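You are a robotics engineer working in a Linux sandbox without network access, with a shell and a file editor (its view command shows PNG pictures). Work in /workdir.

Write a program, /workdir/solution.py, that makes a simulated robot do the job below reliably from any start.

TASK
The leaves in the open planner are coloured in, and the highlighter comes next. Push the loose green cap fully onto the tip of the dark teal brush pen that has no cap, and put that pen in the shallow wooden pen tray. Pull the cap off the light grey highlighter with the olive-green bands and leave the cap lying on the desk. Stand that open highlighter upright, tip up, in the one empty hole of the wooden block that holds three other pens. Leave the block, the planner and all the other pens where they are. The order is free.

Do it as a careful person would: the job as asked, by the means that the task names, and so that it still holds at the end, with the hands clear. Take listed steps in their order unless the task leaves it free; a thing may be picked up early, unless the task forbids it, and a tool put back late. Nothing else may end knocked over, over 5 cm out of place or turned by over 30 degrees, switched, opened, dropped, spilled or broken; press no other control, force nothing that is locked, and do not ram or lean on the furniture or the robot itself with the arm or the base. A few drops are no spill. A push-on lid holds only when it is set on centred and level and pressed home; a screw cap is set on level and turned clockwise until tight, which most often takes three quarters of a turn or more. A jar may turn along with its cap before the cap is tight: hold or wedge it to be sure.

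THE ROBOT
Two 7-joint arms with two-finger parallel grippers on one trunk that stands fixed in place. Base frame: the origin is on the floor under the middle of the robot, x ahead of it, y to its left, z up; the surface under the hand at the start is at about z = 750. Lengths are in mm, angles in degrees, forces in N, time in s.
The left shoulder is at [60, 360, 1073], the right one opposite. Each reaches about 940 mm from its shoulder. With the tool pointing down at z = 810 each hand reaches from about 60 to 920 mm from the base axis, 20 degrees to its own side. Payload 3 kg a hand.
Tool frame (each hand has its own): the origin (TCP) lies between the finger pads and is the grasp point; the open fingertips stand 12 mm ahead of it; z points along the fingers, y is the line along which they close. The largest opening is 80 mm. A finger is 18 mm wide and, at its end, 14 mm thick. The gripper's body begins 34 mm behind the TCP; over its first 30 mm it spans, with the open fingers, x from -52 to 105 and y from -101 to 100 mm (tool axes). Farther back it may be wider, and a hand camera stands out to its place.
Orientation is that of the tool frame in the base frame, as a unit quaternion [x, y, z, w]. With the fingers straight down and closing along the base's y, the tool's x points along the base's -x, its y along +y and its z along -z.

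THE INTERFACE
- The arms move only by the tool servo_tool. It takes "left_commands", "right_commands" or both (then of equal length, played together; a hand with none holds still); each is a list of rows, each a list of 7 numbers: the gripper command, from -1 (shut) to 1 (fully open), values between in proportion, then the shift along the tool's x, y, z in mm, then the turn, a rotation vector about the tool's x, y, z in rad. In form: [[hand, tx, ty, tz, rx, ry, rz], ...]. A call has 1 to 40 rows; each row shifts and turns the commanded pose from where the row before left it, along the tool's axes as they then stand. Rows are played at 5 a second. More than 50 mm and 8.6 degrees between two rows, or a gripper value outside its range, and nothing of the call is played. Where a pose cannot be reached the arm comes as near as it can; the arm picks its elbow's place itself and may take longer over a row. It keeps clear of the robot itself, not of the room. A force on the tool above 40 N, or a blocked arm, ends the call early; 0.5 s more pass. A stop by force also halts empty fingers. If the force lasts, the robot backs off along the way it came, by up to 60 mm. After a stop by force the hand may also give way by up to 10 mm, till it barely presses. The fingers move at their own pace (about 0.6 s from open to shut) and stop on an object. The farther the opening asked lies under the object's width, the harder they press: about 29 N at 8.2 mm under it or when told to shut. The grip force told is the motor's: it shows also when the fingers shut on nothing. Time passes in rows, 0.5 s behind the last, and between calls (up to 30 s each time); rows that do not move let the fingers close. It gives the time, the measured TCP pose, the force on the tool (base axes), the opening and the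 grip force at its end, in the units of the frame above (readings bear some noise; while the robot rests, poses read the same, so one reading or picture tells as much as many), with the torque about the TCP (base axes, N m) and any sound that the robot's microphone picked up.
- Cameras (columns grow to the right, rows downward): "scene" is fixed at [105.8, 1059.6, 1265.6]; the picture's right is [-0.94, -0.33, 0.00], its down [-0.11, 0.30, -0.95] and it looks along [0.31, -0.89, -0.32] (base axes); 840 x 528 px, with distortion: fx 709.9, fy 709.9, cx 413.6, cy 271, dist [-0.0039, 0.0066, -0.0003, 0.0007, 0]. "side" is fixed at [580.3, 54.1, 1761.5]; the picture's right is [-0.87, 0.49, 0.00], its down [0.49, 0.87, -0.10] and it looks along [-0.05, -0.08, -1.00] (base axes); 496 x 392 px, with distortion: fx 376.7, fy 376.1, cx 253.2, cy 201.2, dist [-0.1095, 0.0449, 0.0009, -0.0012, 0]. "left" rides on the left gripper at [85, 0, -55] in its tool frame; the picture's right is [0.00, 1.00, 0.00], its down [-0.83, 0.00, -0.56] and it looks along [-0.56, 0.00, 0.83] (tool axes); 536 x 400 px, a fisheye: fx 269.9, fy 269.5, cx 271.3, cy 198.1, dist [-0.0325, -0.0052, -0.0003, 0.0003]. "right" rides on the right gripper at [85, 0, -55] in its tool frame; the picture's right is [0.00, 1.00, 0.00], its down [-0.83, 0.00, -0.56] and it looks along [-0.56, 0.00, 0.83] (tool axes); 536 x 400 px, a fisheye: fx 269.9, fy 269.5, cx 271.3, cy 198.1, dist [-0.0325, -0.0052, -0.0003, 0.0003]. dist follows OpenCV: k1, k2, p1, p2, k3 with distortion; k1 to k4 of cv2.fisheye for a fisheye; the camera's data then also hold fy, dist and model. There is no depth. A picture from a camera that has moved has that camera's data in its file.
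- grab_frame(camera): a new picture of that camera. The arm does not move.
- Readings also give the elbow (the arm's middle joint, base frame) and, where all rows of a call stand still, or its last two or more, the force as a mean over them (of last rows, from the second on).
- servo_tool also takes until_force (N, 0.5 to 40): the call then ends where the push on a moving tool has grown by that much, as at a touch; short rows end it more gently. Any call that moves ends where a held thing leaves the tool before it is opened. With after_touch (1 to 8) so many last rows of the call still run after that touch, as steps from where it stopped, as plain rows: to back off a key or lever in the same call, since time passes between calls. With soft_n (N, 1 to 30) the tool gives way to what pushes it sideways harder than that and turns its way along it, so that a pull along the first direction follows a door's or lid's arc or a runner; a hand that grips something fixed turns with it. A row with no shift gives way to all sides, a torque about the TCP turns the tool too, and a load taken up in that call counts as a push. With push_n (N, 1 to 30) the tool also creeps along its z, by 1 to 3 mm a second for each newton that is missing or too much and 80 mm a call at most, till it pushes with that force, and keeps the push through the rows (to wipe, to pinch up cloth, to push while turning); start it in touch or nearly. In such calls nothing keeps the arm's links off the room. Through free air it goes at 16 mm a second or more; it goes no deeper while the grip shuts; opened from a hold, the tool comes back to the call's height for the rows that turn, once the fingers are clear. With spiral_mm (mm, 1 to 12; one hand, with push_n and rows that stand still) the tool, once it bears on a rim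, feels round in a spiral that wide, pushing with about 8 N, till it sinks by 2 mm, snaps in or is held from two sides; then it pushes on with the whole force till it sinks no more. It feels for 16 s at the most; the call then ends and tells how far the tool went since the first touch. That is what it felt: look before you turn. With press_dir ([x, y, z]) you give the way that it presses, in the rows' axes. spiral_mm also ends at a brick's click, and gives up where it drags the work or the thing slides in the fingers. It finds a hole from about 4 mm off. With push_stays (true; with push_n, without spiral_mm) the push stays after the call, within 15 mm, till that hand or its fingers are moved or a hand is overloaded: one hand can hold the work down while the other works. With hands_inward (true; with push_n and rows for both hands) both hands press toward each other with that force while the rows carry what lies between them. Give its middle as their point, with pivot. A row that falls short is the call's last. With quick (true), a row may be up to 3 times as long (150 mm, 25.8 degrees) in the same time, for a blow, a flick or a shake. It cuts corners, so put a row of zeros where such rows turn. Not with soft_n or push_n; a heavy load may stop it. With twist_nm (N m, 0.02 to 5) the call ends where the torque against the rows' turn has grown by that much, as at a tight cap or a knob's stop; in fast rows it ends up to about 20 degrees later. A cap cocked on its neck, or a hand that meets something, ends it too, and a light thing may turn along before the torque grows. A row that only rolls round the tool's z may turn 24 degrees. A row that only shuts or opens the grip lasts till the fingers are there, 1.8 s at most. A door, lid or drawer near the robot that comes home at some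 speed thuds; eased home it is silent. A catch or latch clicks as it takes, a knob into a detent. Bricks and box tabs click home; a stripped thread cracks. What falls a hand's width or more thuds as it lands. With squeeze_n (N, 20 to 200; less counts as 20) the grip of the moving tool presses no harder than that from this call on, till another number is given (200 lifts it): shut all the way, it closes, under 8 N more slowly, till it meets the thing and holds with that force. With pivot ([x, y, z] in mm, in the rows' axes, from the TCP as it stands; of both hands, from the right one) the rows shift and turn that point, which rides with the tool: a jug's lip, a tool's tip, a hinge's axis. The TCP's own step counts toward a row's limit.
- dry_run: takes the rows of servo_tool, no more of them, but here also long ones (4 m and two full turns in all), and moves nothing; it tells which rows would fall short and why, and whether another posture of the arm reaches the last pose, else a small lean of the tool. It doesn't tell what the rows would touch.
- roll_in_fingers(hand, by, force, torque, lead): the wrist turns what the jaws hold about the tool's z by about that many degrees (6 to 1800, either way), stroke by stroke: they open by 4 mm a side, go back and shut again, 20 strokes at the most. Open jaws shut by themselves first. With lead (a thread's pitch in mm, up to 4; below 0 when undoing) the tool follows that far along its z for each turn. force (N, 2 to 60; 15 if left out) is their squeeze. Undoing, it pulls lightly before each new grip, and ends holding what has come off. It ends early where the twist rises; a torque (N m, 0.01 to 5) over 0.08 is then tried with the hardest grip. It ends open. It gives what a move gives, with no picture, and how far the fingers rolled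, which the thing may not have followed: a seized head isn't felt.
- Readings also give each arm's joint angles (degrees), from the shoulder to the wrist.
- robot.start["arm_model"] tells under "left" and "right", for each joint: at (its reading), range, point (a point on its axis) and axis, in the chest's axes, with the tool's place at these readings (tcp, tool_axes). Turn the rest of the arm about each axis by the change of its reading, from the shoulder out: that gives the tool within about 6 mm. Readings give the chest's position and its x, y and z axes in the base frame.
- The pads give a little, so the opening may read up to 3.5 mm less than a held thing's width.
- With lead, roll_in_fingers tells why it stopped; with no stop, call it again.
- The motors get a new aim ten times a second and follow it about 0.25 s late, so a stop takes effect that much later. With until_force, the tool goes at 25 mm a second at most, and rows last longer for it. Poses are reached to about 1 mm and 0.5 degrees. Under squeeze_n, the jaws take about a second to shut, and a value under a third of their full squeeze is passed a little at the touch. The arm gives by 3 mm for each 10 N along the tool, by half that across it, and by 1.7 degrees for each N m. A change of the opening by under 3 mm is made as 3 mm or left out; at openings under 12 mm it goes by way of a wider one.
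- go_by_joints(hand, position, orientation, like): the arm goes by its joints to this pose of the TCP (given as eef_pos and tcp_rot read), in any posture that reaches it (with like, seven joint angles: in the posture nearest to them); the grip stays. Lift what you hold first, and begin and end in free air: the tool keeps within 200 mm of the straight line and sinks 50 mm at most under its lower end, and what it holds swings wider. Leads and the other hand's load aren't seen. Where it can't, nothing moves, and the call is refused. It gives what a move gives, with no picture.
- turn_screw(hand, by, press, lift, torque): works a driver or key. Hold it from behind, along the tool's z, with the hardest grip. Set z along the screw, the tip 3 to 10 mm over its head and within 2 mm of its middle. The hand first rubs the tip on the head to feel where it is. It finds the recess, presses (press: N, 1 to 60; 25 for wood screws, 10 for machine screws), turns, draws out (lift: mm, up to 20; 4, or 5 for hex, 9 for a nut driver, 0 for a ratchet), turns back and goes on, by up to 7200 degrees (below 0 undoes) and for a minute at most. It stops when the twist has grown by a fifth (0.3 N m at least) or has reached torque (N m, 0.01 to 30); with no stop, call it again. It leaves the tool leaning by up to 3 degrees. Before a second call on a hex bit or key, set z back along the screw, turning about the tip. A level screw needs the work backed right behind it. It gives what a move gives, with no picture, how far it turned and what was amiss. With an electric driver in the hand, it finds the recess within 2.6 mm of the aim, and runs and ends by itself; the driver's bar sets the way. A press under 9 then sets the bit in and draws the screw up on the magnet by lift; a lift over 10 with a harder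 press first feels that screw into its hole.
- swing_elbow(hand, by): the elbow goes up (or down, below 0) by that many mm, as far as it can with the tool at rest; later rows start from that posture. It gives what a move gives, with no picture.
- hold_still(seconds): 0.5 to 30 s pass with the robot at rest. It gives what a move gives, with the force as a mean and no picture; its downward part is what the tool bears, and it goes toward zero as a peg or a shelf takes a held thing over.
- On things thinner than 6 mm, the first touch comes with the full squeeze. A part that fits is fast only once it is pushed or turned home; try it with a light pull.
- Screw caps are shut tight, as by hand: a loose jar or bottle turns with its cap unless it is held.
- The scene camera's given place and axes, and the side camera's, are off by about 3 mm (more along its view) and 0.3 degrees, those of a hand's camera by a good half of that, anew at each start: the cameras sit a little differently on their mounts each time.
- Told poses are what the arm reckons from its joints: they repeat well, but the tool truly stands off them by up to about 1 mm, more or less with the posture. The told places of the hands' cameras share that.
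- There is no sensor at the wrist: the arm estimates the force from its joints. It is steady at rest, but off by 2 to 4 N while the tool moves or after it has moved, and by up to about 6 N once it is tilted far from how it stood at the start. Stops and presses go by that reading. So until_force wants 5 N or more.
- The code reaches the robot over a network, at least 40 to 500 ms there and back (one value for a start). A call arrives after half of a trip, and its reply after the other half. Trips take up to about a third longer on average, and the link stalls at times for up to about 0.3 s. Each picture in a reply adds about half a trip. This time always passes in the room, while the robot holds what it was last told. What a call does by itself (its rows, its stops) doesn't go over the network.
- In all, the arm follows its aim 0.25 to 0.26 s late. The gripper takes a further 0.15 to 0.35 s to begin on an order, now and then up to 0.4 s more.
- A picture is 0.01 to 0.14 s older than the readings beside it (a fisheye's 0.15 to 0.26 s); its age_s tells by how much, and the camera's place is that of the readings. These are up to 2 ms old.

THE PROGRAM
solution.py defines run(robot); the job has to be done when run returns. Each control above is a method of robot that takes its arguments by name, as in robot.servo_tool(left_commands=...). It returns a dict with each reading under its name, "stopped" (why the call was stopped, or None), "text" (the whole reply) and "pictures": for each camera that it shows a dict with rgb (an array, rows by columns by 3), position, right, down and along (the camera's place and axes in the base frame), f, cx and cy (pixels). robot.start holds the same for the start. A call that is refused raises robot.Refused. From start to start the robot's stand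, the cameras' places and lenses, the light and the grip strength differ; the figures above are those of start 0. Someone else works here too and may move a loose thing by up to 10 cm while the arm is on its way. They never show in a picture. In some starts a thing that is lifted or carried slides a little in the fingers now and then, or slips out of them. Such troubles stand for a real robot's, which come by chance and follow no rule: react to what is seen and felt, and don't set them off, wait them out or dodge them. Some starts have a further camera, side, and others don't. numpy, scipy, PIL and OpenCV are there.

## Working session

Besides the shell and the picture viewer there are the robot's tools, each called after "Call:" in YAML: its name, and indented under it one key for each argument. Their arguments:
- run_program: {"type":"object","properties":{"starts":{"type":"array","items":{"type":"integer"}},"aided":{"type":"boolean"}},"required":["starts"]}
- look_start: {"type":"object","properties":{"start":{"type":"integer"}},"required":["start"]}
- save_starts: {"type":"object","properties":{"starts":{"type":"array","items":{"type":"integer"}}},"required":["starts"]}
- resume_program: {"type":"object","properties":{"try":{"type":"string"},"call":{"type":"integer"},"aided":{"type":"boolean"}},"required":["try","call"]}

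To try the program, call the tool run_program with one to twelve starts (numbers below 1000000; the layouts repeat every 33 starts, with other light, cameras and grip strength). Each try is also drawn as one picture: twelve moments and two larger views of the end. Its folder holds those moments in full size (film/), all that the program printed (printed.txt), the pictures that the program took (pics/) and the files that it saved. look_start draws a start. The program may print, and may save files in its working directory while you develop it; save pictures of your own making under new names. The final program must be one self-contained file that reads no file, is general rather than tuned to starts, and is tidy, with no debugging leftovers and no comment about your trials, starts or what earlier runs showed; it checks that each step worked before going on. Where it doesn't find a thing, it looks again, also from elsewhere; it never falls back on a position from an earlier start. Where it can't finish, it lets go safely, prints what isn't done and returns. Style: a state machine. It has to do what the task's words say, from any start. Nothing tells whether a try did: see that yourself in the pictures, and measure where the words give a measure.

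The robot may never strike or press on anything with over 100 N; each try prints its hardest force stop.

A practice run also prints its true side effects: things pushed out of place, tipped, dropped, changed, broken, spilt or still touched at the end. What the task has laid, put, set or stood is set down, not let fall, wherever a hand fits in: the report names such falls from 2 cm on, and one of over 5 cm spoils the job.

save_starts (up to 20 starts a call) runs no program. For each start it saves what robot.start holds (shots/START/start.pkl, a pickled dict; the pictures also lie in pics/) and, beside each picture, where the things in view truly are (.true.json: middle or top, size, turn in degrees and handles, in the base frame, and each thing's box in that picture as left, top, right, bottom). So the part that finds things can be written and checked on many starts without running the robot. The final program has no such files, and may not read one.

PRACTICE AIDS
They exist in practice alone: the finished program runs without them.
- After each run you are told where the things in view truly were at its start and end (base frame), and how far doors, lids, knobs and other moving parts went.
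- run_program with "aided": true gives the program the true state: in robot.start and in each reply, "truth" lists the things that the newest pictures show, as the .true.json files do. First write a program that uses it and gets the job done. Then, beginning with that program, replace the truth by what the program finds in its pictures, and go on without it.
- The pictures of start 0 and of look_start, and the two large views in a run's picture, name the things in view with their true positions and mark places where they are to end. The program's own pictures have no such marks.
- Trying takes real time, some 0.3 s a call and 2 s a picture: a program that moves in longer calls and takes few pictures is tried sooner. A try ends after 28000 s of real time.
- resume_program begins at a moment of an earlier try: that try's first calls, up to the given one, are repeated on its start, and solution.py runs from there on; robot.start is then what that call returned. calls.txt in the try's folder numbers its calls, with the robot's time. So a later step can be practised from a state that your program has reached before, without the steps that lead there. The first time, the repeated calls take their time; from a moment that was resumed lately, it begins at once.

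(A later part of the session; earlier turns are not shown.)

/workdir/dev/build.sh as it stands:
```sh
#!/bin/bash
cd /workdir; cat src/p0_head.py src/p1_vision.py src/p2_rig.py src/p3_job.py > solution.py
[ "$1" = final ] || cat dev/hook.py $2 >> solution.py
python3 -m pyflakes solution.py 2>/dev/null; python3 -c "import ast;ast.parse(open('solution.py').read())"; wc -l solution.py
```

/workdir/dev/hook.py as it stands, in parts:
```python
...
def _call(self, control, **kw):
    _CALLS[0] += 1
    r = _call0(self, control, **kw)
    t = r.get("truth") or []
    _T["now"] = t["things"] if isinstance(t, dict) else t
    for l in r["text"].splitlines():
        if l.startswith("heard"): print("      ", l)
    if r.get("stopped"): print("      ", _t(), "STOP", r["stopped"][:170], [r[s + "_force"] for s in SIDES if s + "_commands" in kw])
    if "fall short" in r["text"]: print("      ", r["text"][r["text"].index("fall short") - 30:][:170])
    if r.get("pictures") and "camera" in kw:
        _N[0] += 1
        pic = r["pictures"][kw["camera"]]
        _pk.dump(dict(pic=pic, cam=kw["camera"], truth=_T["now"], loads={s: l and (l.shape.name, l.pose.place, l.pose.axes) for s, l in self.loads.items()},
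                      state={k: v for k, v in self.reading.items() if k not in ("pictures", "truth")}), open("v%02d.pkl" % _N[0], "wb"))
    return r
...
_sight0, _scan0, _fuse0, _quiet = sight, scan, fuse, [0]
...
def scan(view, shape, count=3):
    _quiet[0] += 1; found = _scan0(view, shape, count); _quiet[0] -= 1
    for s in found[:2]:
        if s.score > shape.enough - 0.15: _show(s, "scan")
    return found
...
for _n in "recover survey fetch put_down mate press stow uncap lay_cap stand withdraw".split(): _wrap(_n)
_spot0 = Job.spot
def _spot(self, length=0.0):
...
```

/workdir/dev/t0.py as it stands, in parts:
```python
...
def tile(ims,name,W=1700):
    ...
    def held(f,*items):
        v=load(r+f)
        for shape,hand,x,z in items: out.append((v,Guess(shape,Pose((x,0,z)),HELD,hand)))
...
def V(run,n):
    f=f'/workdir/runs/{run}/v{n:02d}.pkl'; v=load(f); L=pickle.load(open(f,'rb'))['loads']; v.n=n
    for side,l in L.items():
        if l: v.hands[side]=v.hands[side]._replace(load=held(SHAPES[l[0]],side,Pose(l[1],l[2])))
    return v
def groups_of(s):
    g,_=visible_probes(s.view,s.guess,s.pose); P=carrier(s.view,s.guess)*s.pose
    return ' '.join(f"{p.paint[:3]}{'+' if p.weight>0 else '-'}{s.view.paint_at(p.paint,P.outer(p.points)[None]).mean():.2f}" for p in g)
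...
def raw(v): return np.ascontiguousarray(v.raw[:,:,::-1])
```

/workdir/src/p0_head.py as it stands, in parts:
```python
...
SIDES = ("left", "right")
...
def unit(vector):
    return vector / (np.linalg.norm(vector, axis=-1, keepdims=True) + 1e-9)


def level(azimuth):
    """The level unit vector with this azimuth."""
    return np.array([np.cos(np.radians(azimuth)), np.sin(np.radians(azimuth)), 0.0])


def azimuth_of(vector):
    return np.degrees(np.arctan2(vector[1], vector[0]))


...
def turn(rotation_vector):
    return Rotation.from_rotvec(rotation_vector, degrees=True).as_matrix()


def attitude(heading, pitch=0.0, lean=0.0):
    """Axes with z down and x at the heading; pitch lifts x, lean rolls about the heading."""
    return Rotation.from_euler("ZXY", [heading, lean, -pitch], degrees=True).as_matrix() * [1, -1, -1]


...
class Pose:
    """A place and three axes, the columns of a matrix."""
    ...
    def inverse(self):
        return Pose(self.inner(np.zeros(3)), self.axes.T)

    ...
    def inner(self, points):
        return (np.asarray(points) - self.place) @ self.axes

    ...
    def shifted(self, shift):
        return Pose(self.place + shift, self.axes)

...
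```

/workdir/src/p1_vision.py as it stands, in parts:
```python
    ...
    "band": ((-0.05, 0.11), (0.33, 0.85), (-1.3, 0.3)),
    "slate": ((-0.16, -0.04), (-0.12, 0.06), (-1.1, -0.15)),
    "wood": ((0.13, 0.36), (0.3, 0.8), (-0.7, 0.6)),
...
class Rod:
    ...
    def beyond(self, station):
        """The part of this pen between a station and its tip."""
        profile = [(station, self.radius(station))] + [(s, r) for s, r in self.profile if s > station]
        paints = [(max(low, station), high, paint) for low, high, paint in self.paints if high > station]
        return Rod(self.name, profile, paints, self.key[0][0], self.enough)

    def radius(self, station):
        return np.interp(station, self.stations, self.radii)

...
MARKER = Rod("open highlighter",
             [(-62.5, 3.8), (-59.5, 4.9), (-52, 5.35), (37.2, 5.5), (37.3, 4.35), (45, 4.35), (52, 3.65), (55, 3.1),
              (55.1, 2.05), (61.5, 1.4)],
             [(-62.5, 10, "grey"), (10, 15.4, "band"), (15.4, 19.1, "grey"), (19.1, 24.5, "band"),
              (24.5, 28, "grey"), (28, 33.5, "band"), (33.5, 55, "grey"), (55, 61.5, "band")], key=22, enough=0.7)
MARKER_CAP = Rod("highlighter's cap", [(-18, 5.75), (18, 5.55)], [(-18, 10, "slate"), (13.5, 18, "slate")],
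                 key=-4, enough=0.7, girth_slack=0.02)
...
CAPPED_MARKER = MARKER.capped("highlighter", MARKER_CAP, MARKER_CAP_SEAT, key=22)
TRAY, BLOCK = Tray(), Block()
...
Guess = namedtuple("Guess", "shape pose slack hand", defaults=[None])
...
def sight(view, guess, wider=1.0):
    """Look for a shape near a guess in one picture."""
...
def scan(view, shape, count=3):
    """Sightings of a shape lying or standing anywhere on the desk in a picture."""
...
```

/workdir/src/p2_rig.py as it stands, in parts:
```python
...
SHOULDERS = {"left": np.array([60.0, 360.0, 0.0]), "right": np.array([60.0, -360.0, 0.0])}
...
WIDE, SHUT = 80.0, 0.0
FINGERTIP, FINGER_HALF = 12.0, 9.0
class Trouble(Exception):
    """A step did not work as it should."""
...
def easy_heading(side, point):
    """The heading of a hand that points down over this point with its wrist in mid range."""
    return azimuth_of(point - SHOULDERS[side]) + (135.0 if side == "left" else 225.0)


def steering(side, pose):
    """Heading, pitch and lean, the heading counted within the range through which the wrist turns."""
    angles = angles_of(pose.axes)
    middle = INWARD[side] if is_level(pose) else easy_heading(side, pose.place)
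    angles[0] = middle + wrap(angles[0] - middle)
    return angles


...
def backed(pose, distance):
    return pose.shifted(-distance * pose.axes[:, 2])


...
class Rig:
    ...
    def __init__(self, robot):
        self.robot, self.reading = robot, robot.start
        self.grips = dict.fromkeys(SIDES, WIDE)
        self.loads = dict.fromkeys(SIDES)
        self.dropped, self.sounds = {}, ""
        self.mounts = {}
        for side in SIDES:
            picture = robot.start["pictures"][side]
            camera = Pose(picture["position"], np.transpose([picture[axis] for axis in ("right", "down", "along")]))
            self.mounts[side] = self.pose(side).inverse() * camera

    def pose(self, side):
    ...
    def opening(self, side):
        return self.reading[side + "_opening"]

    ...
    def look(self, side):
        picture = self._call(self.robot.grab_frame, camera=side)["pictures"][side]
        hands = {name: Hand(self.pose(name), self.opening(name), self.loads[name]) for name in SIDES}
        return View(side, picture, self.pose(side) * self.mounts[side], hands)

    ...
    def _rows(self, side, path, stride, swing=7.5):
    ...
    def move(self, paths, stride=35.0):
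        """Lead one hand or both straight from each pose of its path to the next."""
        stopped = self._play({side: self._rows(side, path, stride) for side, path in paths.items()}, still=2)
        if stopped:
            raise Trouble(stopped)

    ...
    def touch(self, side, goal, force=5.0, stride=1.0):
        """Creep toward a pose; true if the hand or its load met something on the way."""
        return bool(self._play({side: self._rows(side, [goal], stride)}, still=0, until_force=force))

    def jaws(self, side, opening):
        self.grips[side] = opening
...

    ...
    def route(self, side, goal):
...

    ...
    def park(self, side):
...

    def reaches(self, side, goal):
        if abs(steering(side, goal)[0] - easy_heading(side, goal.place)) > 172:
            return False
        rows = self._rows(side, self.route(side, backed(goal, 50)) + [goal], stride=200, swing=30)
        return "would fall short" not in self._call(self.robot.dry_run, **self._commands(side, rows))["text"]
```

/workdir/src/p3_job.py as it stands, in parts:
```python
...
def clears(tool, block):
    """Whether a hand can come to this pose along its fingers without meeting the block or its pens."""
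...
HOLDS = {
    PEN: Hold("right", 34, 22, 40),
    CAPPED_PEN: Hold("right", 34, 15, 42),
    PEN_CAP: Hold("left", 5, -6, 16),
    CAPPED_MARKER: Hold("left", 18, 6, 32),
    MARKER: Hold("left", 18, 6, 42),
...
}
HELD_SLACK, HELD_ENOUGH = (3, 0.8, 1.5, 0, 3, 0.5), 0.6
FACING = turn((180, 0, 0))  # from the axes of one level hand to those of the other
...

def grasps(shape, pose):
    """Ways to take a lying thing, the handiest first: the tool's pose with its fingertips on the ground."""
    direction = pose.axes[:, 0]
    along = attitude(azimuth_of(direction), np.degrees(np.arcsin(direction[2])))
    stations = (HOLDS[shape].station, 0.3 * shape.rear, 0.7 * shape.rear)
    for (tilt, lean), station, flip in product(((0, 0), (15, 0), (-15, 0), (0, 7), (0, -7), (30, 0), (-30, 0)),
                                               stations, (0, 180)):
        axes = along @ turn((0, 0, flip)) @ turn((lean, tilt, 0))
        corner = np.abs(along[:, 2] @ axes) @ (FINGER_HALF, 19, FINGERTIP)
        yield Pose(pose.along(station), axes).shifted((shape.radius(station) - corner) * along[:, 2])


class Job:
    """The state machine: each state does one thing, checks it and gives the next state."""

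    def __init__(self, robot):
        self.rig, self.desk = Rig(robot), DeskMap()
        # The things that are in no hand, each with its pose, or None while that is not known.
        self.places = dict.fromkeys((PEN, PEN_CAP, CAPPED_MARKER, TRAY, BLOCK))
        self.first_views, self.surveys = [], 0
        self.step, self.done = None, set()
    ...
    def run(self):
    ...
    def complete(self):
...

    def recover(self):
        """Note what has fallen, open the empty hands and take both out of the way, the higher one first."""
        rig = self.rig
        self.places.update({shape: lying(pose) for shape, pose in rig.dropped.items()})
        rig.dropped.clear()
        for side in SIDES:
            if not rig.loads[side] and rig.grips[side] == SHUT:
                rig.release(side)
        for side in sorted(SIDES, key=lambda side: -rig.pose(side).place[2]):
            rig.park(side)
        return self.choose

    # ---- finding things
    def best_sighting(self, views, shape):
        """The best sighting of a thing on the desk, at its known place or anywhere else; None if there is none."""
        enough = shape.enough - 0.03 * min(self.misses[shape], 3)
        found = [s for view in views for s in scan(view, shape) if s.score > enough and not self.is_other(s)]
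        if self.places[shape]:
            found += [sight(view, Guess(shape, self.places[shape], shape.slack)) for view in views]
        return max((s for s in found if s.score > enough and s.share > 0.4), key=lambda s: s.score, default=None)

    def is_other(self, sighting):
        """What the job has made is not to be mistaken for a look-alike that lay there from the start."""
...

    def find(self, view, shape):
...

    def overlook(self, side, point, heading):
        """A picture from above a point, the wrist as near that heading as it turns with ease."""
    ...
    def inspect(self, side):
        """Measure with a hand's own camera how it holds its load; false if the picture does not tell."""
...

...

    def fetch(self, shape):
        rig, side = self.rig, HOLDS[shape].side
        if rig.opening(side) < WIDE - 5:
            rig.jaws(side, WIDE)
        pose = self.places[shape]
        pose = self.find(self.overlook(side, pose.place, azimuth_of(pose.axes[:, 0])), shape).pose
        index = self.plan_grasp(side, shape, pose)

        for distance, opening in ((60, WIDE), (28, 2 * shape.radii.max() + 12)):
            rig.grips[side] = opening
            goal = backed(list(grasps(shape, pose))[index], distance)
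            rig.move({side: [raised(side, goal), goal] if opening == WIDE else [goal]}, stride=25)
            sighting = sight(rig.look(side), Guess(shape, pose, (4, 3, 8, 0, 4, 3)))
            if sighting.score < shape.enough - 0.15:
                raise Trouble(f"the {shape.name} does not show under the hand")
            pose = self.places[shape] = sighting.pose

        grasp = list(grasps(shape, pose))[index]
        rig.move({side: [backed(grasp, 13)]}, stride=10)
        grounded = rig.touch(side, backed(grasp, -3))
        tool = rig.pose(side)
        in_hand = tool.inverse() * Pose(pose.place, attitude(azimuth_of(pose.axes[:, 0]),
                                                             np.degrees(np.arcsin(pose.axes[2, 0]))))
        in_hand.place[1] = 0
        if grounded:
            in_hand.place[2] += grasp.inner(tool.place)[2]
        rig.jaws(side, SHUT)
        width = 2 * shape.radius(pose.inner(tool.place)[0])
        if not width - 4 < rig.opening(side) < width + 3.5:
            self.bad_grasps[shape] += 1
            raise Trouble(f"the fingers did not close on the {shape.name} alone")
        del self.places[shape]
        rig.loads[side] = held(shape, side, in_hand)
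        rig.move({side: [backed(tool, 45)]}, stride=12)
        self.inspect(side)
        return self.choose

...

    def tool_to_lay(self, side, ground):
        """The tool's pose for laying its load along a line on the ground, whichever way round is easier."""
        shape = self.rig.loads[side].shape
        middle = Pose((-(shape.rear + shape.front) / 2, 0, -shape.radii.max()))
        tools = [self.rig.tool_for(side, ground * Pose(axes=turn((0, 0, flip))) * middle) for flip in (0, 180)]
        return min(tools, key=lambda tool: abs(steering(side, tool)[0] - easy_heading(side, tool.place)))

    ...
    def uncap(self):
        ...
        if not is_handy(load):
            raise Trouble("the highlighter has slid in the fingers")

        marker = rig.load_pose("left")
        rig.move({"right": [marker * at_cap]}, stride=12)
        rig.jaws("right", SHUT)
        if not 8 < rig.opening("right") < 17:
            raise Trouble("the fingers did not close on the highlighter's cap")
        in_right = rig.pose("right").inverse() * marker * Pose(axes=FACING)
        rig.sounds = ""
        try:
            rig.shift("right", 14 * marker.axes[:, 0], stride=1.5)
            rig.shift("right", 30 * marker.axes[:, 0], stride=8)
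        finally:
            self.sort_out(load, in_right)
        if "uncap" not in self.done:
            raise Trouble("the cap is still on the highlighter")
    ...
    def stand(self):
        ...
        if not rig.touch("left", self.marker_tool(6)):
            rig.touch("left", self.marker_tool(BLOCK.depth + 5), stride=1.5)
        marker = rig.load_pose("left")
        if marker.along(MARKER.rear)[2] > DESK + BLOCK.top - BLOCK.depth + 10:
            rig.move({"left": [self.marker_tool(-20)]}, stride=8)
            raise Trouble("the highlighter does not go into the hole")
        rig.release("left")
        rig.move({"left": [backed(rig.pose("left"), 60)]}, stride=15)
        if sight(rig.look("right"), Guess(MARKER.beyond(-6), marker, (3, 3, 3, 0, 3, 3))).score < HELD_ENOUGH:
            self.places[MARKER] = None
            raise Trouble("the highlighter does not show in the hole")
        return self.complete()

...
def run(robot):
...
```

```bash
cd /workdir && python3 - <<'E'
p='src/p1_vision.py'; s=open(p).read()
s=s.replace('"slate": ((-0.16, -0.04), (-0.12, 0.06), (-1.1, -0.15))','"slate": ((-0.16, -0.03), (-0.12, 0.08), (-1.1, 0.05))')
open(p,'w').write(s)

p='src/p2_rig.py'; s=open(p).read()
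s=s.replace('''        for side in SIDES:
            if side not in goals:
                self.park(side)
        self.move({side: self.route(side, goal) for side, goal in goals.items()})
''','''        if np.linalg.norm(self.pose("left").place - self.pose("right").place) < 220:
            self.part()
        for side in SIDES:
            if side not in goals:
                self.park(side)
        self.move({side: self.route(side, goal) for side, goal in goals.items()})

    def part(self):
        """Park both hands, the higher one first."""
        for side in sorted(SIDES, key=lambda side: -self.pose(side).place[2]):
            self.park(side)
''')
s=s.replace('''        if abs(steering(side, goal)[0] - easy_heading(side, goal.place)) > 172:
            return False
        rows = self._rows(side, self.route(side, backed(goal, 50)) + [goal], stride=200, swing=30)
''','''        """Whether a hand can come to a pose along its fingers, with a little reach to spare."""
        if abs(steering(side, goal)[0] - easy_heading(side, goal.place)) > 172:
            return False
        goal = goal.shifted(6 * level(azimuth_of(goal.place - SHOULDERS[side])))
        rows = self._rows(side, self.route(side, backed(goal, 60)) + [goal], stride=200, swing=30)
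''')
open(p,'w').write(s)

p='src/p3_job.py'; s=open(p).read()
a=s.index("def grasps(shape, pose):"); b=s.index("class Job:")
s=s[:a]+'''def in_fingers(tool, pose):
    """The pose that a pen or a cap has in the tool frame once the pads have squared it up."""
    direction = unit(pose.axes[:, 0] @ tool.axes * [1, 0, 1])
    across = [0, np.sign(direction[0]), 0]
    return Pose(tool.inner(pose.place) * [1, 0, 1], np.transpose([direction, across, np.cross(direction, across)]))


def grasps(shape, elsewhere):
    """The ways to take a lying thing, the handiest first; `elsewhere` puts off those at the usual stations."""
    hold = HOLDS[shape]
    stations = {0.3 * shape.rear: 5, 0.7 * shape.rear: 6, hold.station: 9 * elsewhere,
                hold.least + 4: 9 * elsewhere + 1, hold.most - 4: 9 * elsewhere + 1}
    slants = [(0, 0)] + [(sign * tilt, sign * lean) for sign in (-1, 1)
                         for tilt, lean in ((0, 3), (0, 6), (0, 9), (8, 0), (18, 0), (30, 0))]
    ways = [Grasp(station, flip, *slant) for station, flip, slant in product(stations, (0, 180), slants)]
    return sorted(ways, key=lambda way: stations[way.station] + way.flip / 45 + abs(way.tilt) / 6 + way.lean ** 2 / 16)


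def grasp_tool(shape, pose, way):
    """The tool's pose for taking a lying thing, with the fingertips on the ground beside it."""
    direction = pose.axes[:, 0]
    along = attitude(azimuth_of(direction), np.degrees(np.arcsin(direction[2])))
    axes = along @ turn((0, 0, way.flip)) @ turn((way.lean, way.tilt, 0))
    corner = np.abs(along[:, 2] @ axes) @ (FINGER_HALF, 19, FINGERTIP)
    return Pose(pose.along(way.station) + (shape.radius(way.station) - corner) * along[:, 2], axes)


'''+s[b:]
s=s.replace('''HELD_SLACK, HELD_ENOUGH''','''Grasp = namedtuple("Grasp", "station flip tilt lean")
HELD_SLACK, HELD_ENOUGH''',1)
a=s.index("    def fetch(self, shape):"); b=s.index("    def tool_to_lay(")
s=s[:a]+'''    def fetch(self, shape):
        rig, side, block = self.rig, HOLDS[shape].side, self.places[BLOCK]
        rig.grips[side] = WIDE
        pose = self.places[shape]
        pose = self.find(self.overlook(side, pose.place, azimuth_of(pose.axes[:, 0])), shape).pose
        for way in grasps(shape, elsewhere=self.bad_grasps[shape] % 4 >= 2):
            tool = grasp_tool(shape, pose, way)
            if (not block or clears(tool, block)) and rig.reaches(side, tool):
                break
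        else:
            raise Trouble(f"the {shape.name} is out of reach")

        rig.move({side: rig.route(side, backed(tool, 60))}, stride=25)
        rig.grips[side] = 2 * shape.radii.max() + 13
        for distance in (28, 13):
            sighting = sight(rig.look(side), Guess(shape, pose, (4, 3, 8, 0, 4, 3)))
            if sighting.score < shape.enough - 0.15:
                raise Trouble(f"the {shape.name} does not show under the hand")
            pose = self.places[shape] = sighting.pose
            tool = grasp_tool(shape, pose, way)
            rig.move({side: [backed(tool, distance)]}, stride=10)

        grounded = rig.touch(side, backed(tool, -3))
        in_hand = in_fingers(tool if grounded else rig.pose(side), pose)
        rig.jaws(side, SHUT)
        if not -4 < rig.opening(side) - 2 * shape.radius(way.station) < 3.5:
            self.bad_grasps[shape] += 1
            raise Trouble(f"the fingers did not close on the {shape.name} alone")
        del self.places[shape]
        rig.loads[side] = held(shape, side, in_hand)
        rig.move({side: [backed(rig.pose(side), 45)]}, stride=12)
        self.inspect(side)
        return self.choose

'''+s[b:]
s=s.replace('''        found = [s for view in views for s in scan(view, shape) if s.score > enough and not self.is_other(s)]
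        if self.places[shape]:
            found += [sight(view, Guess(shape, self.places[shape], shape.slack)) for view in views]
        return max((s for s in found if s.score > enough and s.share > 0.4), key=lambda s: s.score, default=None)
''','''        found = [(s.score * s.share, s) for view in views for s in scan(view, shape)]
        found = [(merit, s) for merit, s in found if merit > enough and not self.is_other(s)]
        if self.places[shape]:
            known = [sight(view, Guess(shape, self.places[shape], shape.slack)) for view in views]
            found += [(s.score + 0.02, s) for s in known if s.score > enough - 0.08 and s.share > 0.4]
        return max(found, key=lambda pair: pair[0], default=(0, None))[1]
''')
s=s.replace('''        for side in sorted(SIDES, key=lambda side: -rig.pose(side).place[2]):
            rig.park(side)
        return self.choose
''','''        rig.part()
        return self.choose
''')
s=s.replace('open the empty hands and take both out of the way, the higher one first.','open the empty hands and take both out of the way.')
s=s.replace('''        for side in SIDES:
            self.rig.park(side)
        return self.complete()''','''        self.rig.part()
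        return self.complete()''')
s=s.replace('in_right = rig.pose("right").inverse() * marker * Pose(axes=FACING)','in_right = in_fingers(rig.pose("right"), marker)')
s=s.replace("(3, 3, 3, 0, 3, 3))).score < HELD_ENOUGH","(3, 3, 3, 0, 3, 3))).score < 0.45")
open(p,'w').write(s)

p='dev/hook.py'; s=open(p).read()
s=s.replace('''    if "fall short" in r["text"]: print("      ", r["text"][r["text"].index("fall short") - 30:][:170])''','''    if "fall short" in r["text"]: print("       DRY", r["text"][:200])''')
s=s.replace('''    if r.get("stopped"): print(''','''    if r.get("stopped") and "as much as was asked" not in r["stopped"]: print(''')
s=s.replace('''r["stopped"][:170]''','''r["stopped"][:230]''')
s=s.replace('''_spot0 = Job.spot''','''_other0 = Job.is_other
def _other(self, s):
    _quiet[0] += 1; r = _other0(self, s); _quiet[0] -= 1
    if r: print("    (look-alike)", s.pose.place)
    return r
Job.is_other = _other
_spot0 = Job.spot''')
s=s.replace("if s.score > shape.enough - 0.15: _show","if s.score * s.share > shape.enough - 0.1: _show")
open(p,'w').write(s)
E
dev/build.sh dev; cd dev; python3 - <<'E'
from t0 import *
for run,ns in(('013_start6',(39,44)),('013_start7',(32,37))):
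  for n in ns:
    v=V(run,n); o=np.array((0,0,0) if run[-1]=='6' else (-50,-50,0)); s=sight(v,Guess(MARKER.beyond(-6),Pose(o+(570,256,816),attitude(270,90)),(3,3,3,0,3,3))); print(run,n,round(s.score,2),groups_of(s))
for run,n in(('013_start6',38),('013_start7',31)):
    print([(round(s.score,2),s.pose.place.round()) for s in scan(V(run,n),MARKER_CAP)])
for n in(1,2,3,4):
  for sh in(MARKER_CAP,MARKER,CAPPED_MARKER): print(n,sh.name,[(round(s.score*s.share,2),s.pose.place.round().tolist()) for s in scan(V('013_start6',n),sh)])
E
```

```text
1343 solution.py
013_start6 39 0.13 gre+0.01 gre-0.00 ban+0.45 ban-0.05 gre+0.01 gre-0.00 ban+0.00 ban-0.16 gre+0.00 gre-0.09 ban+0.24 ban-0.01 gre+0.00 gre-0.00 ban+0.08 ban-0.07 gre-0.13 ban-0.09 edg+0.35
013_start6 44 0.63 gre+0.83 gre-0.02 ban+0.64 ban-0.06 gre+0.00 gre-0.00 ban+0.59 ban-0.21 gre+0.03 gre-0.03 ban+0.42 ban-0.06 gre+0.87 gre-0.00 ban+0.71 ban-0.27 gre-0.15 ban-0.24 edg+0.95
013_start7 32 0.14 gre+0.07 gre-0.02 ban+0.40 ban-0.27 gre+0.07 gre-0.00 ban+0.07 ban-0.03 gre+0.00 gre-0.00 ban+0.14 ban-0.19 gre+0.00 gre-0.09 ban+0.00 ban-0.00 gre-0.09 ban-0.01 edg+0.38
013_start7 37 0.13 gre+0.05 gre-0.01 ban+0.31 ban-0.06 gre+0.04 gre-0.00 ban+0.01 ban-0.12 gre+0.00 gre-0.09 ban+0.23 ban-0.01 gre+0.04 gre-0.00 ban+0.00 ban-0.00 gre-0.27 ban-0.00 edg+0.37
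[(np.float64(0.87), array([ 639., -131.,  760.])), (np.float64(0.83), array([ 639., -129.,  756.])), (np.float64(0.53), array([ 637., -122.,  760.]))]
[(np.float64(0.89), array([ 626., -126.,  759.])), (np.float64(0.88), array([ 626., -125.,  760.])), (np.float64(0.57), array([629., 266., 763.]))]
1 highlighter's cap [(np.float64(0.6), [413.0, 102.0, 765.0]), (np.float64(0.4), [508.0, 100.0, 762.0]), (np.float64(0.34), [417.0, 100.0, 761.0])]
1 open highlighter [(np.float64(0.69), [465.0, 100.0, 758.0]), (np.float64(0.65), [423.0, 100.0, 758.0]), (np.float64(0.43), [710.0, 167.0, 765.0])]
1 highlighter [(np.float64(0.9), [465.0, 99.0, 754.0]), (np.float64(0.57), [422.0, 99.0, 755.0]), (np.float64(0.37), [710.0, 166.0, 761.0])]
2 highlighter's cap [(np.float64(0.68), [415.0, 99.0, 762.0]), (np.float64(0.58), [410.0, 102.0, 760.0]), (np.float64(0.57), [410.0, 100.0, 761.0])]
2 open highlighter [(np.float64(0.64), [466.0, 100.0, 765.0]), (np.float64(0.58), [432.0, 99.0, 764.0]), (np.float64(0.32), [549.0, -36.0, 758.0])]
2 highlighter [(np.float64(0.77), [466.0, 103.0, 762.0]), (np.float64(0.44), [432.0, 101.0, 763.0]), (np.float64(0.42), [670.0, 99.0, 761.0])]
3 highlighter's cap [(np.float64(0.06), [680.0, 374.0, 760.0]), (np.float64(0.02), [680.0, 325.0, 759.0]), (np.float64(0.02), [680.0, 374.0, 760.0])]
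3 open highlighter [(np.float64(0.4), [555.0, -50.0, 762.0])]
3 highlighter [(np.float64(0.38), [549.0, -50.0, 762.0])]
4 highlighter's cap [(np.float64(0.27), [513.0, 100.0, 764.0]), (np.float64(0.11), [508.0, 101.0, 763.0]), (np.float64(0.07), [820.0, -18.0, 761.0])]
4 open highlighter [(np.float64(0.35), [887.0, -426.0, 761.0]), (np.float64(0.31), [556.0, -51.0, 761.0]), (np.float64(0.3), [729.0, -65.0, 755.0])]
4 highlighter [(np.float64(0.33), [887.0, -426.0, 760.0]), (np.float64(0.29), [732.0, -77.0, 757.0]), (np.float64(0.27), [724.0, -58.0, 760.0])]
```

```bash
cd /workdir && cut -c1-200 runs/013_start7/printed.txt | grep -v '^ *$' | sed -n '/STAND/,$p' | head -50; cd dev;  python3 - <<'E'
from t0 import *
tile([cv2.resize(raw(V('013_start7',n)),None,fx=1.5,fy=1.5) for n in(36,37)],'a')
E
```

```text
247.5 c103 STAND
    253.1 c104 MOVE ERR right [405.  153.8 972.5] [ 1.9  1.8 -0.5] 0.3 [52.0, 12.3, 3.8, 125.2, -45.0, 22.4, 69.8]
    scan v32r wooden block      0.95/1.0 [520.  168.3 749.2] az90 el-0
    scan v32r wooden block      0.83/1.0 [520.1 168.3 749.7] az-91 el0
    see  v32r wooden block      0.95/1.0 [520.  168.3 749.1] az90 el-0
    see  v34r wooden block      0.95/1.0 [520.  168.5 748.8] az90 el-0
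    see  v33l open highlighter* 0.83/0.4 [-24.3   0.9  10.2] az0 el-3 err[-0.8 -3.6  4.6]
    see  v34r open highlighter* 0.77/0.7 [-28.9  -0.7   5.6] az-0 el-0 err[0.8 0.9 0. ]
    fuse wooden block [522.1 168.  749.1] az90 el-0 
    fuse open highlighter [-26.4   0.5   7.5] az0 el-0  err[-0.4 -1.   2.5]
    see  v36r wooden block      0.95/0.9 [520.4 168.6 748.6] az90 el-0
    see  v35l open highlighter* 0.86/0.4 [-23.4   1.3   6.1] az-0 el-1 err[-1.5  1.4  5.7]
    see  v36r open highlighter* 0.77/0.7 [-30.   -1.2   5.9] az0 el-0 err[ 0.9  1.7 -0.9]
    fuse wooden block [521.5 168.  749.1] az90 el-0 
    fuse open highlighter [-26.9   0.4   7.7] az-0 el-0  err[-0.7 -0.2  2.2]
       264.7 c114 STOP stopped in row 6 (left hand): the force on the tool changed by as much as was asked; the commanded pose now lies on the row's line, as far along as the tool got [[0.7, -2.1, 1.5
    266.6 c114 touch left True at [522.  214.9 898.6] off [-0.2  0.   8.2]
Trouble while trying to stand the highlighter in the block: the highlighter does not go into the hole
268.1 c115 RECOVER
275.3 c117 STAND
    scan v37r wooden block      0.95/1.0 [520.1 168.2 749.2] az90 el-0
    scan v37r wooden block      0.83/1.0 [520.4 168.3 749.3] az-91 el0
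    see  v37r wooden block      0.95/1.0 [520.6 168.4 748.9] az90 el-0
    see  v39r wooden block      0.95/1.0 [520.4 168.3 748.7] az90 el-0
    see  v38l open highlighter* 0.78/0.4 [-22.8   0.9   8.9] az0 el-2 err[-1.3 -2.   6.2]
    see  v39r open highlighter* 0.77/0.8 [-29.3  -1.7   5.6] az0 el-0 err[ 1.3  1.3 -0.3]
    fuse wooden block [521.8 168.1 748.9] az90 el-0 
    fuse open highlighter [-26.9   0.5   7.6] az0 el-0  err[-0.9 -0.7  2.1]
    see  v41r wooden block      0.95/0.9 [520.7 168.4 748.5] az89 el-0
    see  v40l open highlighter* 0.80/0.4 [-23.6   1.3   9.4] az-0 el-2 err[-1.5 -2.4  4.8]
    see  v41r open highlighter* 0.74/0.7 [-29.4  -1.    6. ] az0 el-0 err[0.8 1.  0. ]
    fuse wooden block [521.4 167.8 748.9] az90 el-0 
    fuse open highlighter [-27.3   0.4   7.7] az0 el-0  err[-0.6 -0.7  2.1]
    294.6 c128 touch left False at [522.2 214.9 890.4] off [ 0.   0.2 -0.2]
       294.6 c129 STOP stopped in row 33 (left hand): the force on the tool changed by as much as was asked; the commanded pose now lies on the row's line, as far along as the tool got [[0.8, -1.4, 1.
    302.0 c129 touch left True at [521.6 214.9 844.6] off [-0.6  0.3  7. ]
    303.5 c130 jaws left 23 23.2 0.0
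    see  v42r open highlighter  0.54/1.0 [522.8 209.2 815.2] az-121 el90 err[ 0.8  1.2 -0.8]
Trouble while trying to stand the highlighter in the block: the highlighter does not show in the hole
305.5 c132 RECOVER
313.6 c134 SURVEY open highlighter
    scan v45l open highlighter  0.59/1.0 [720.  148.2 765.8] az-159 el-3 err[198.  -59.8 -50.2]
Trouble while trying to stand the highlighter in the block: the open highlighter is nowhere to be seen
329.7 c146 RECOVER
348.7 c148 SURVEY open highlighter
    scan v51l open highlighter  0.56/1.0 [570.5 145.8 761. ] az130 el3 err[ 48.5 -62.2 -55. ]
    scan v57l open highlighter  0.57/1.0 [728.4 157.5 768.9] az-157 el-2 err[206.4 -50.5 -47.1]
Trouble while trying to stand the highlighter in the block: the open highlighter is nowhere to be seen
362.9 c160 RECOVER
382.2 c162 SURVEY open highlighter
```

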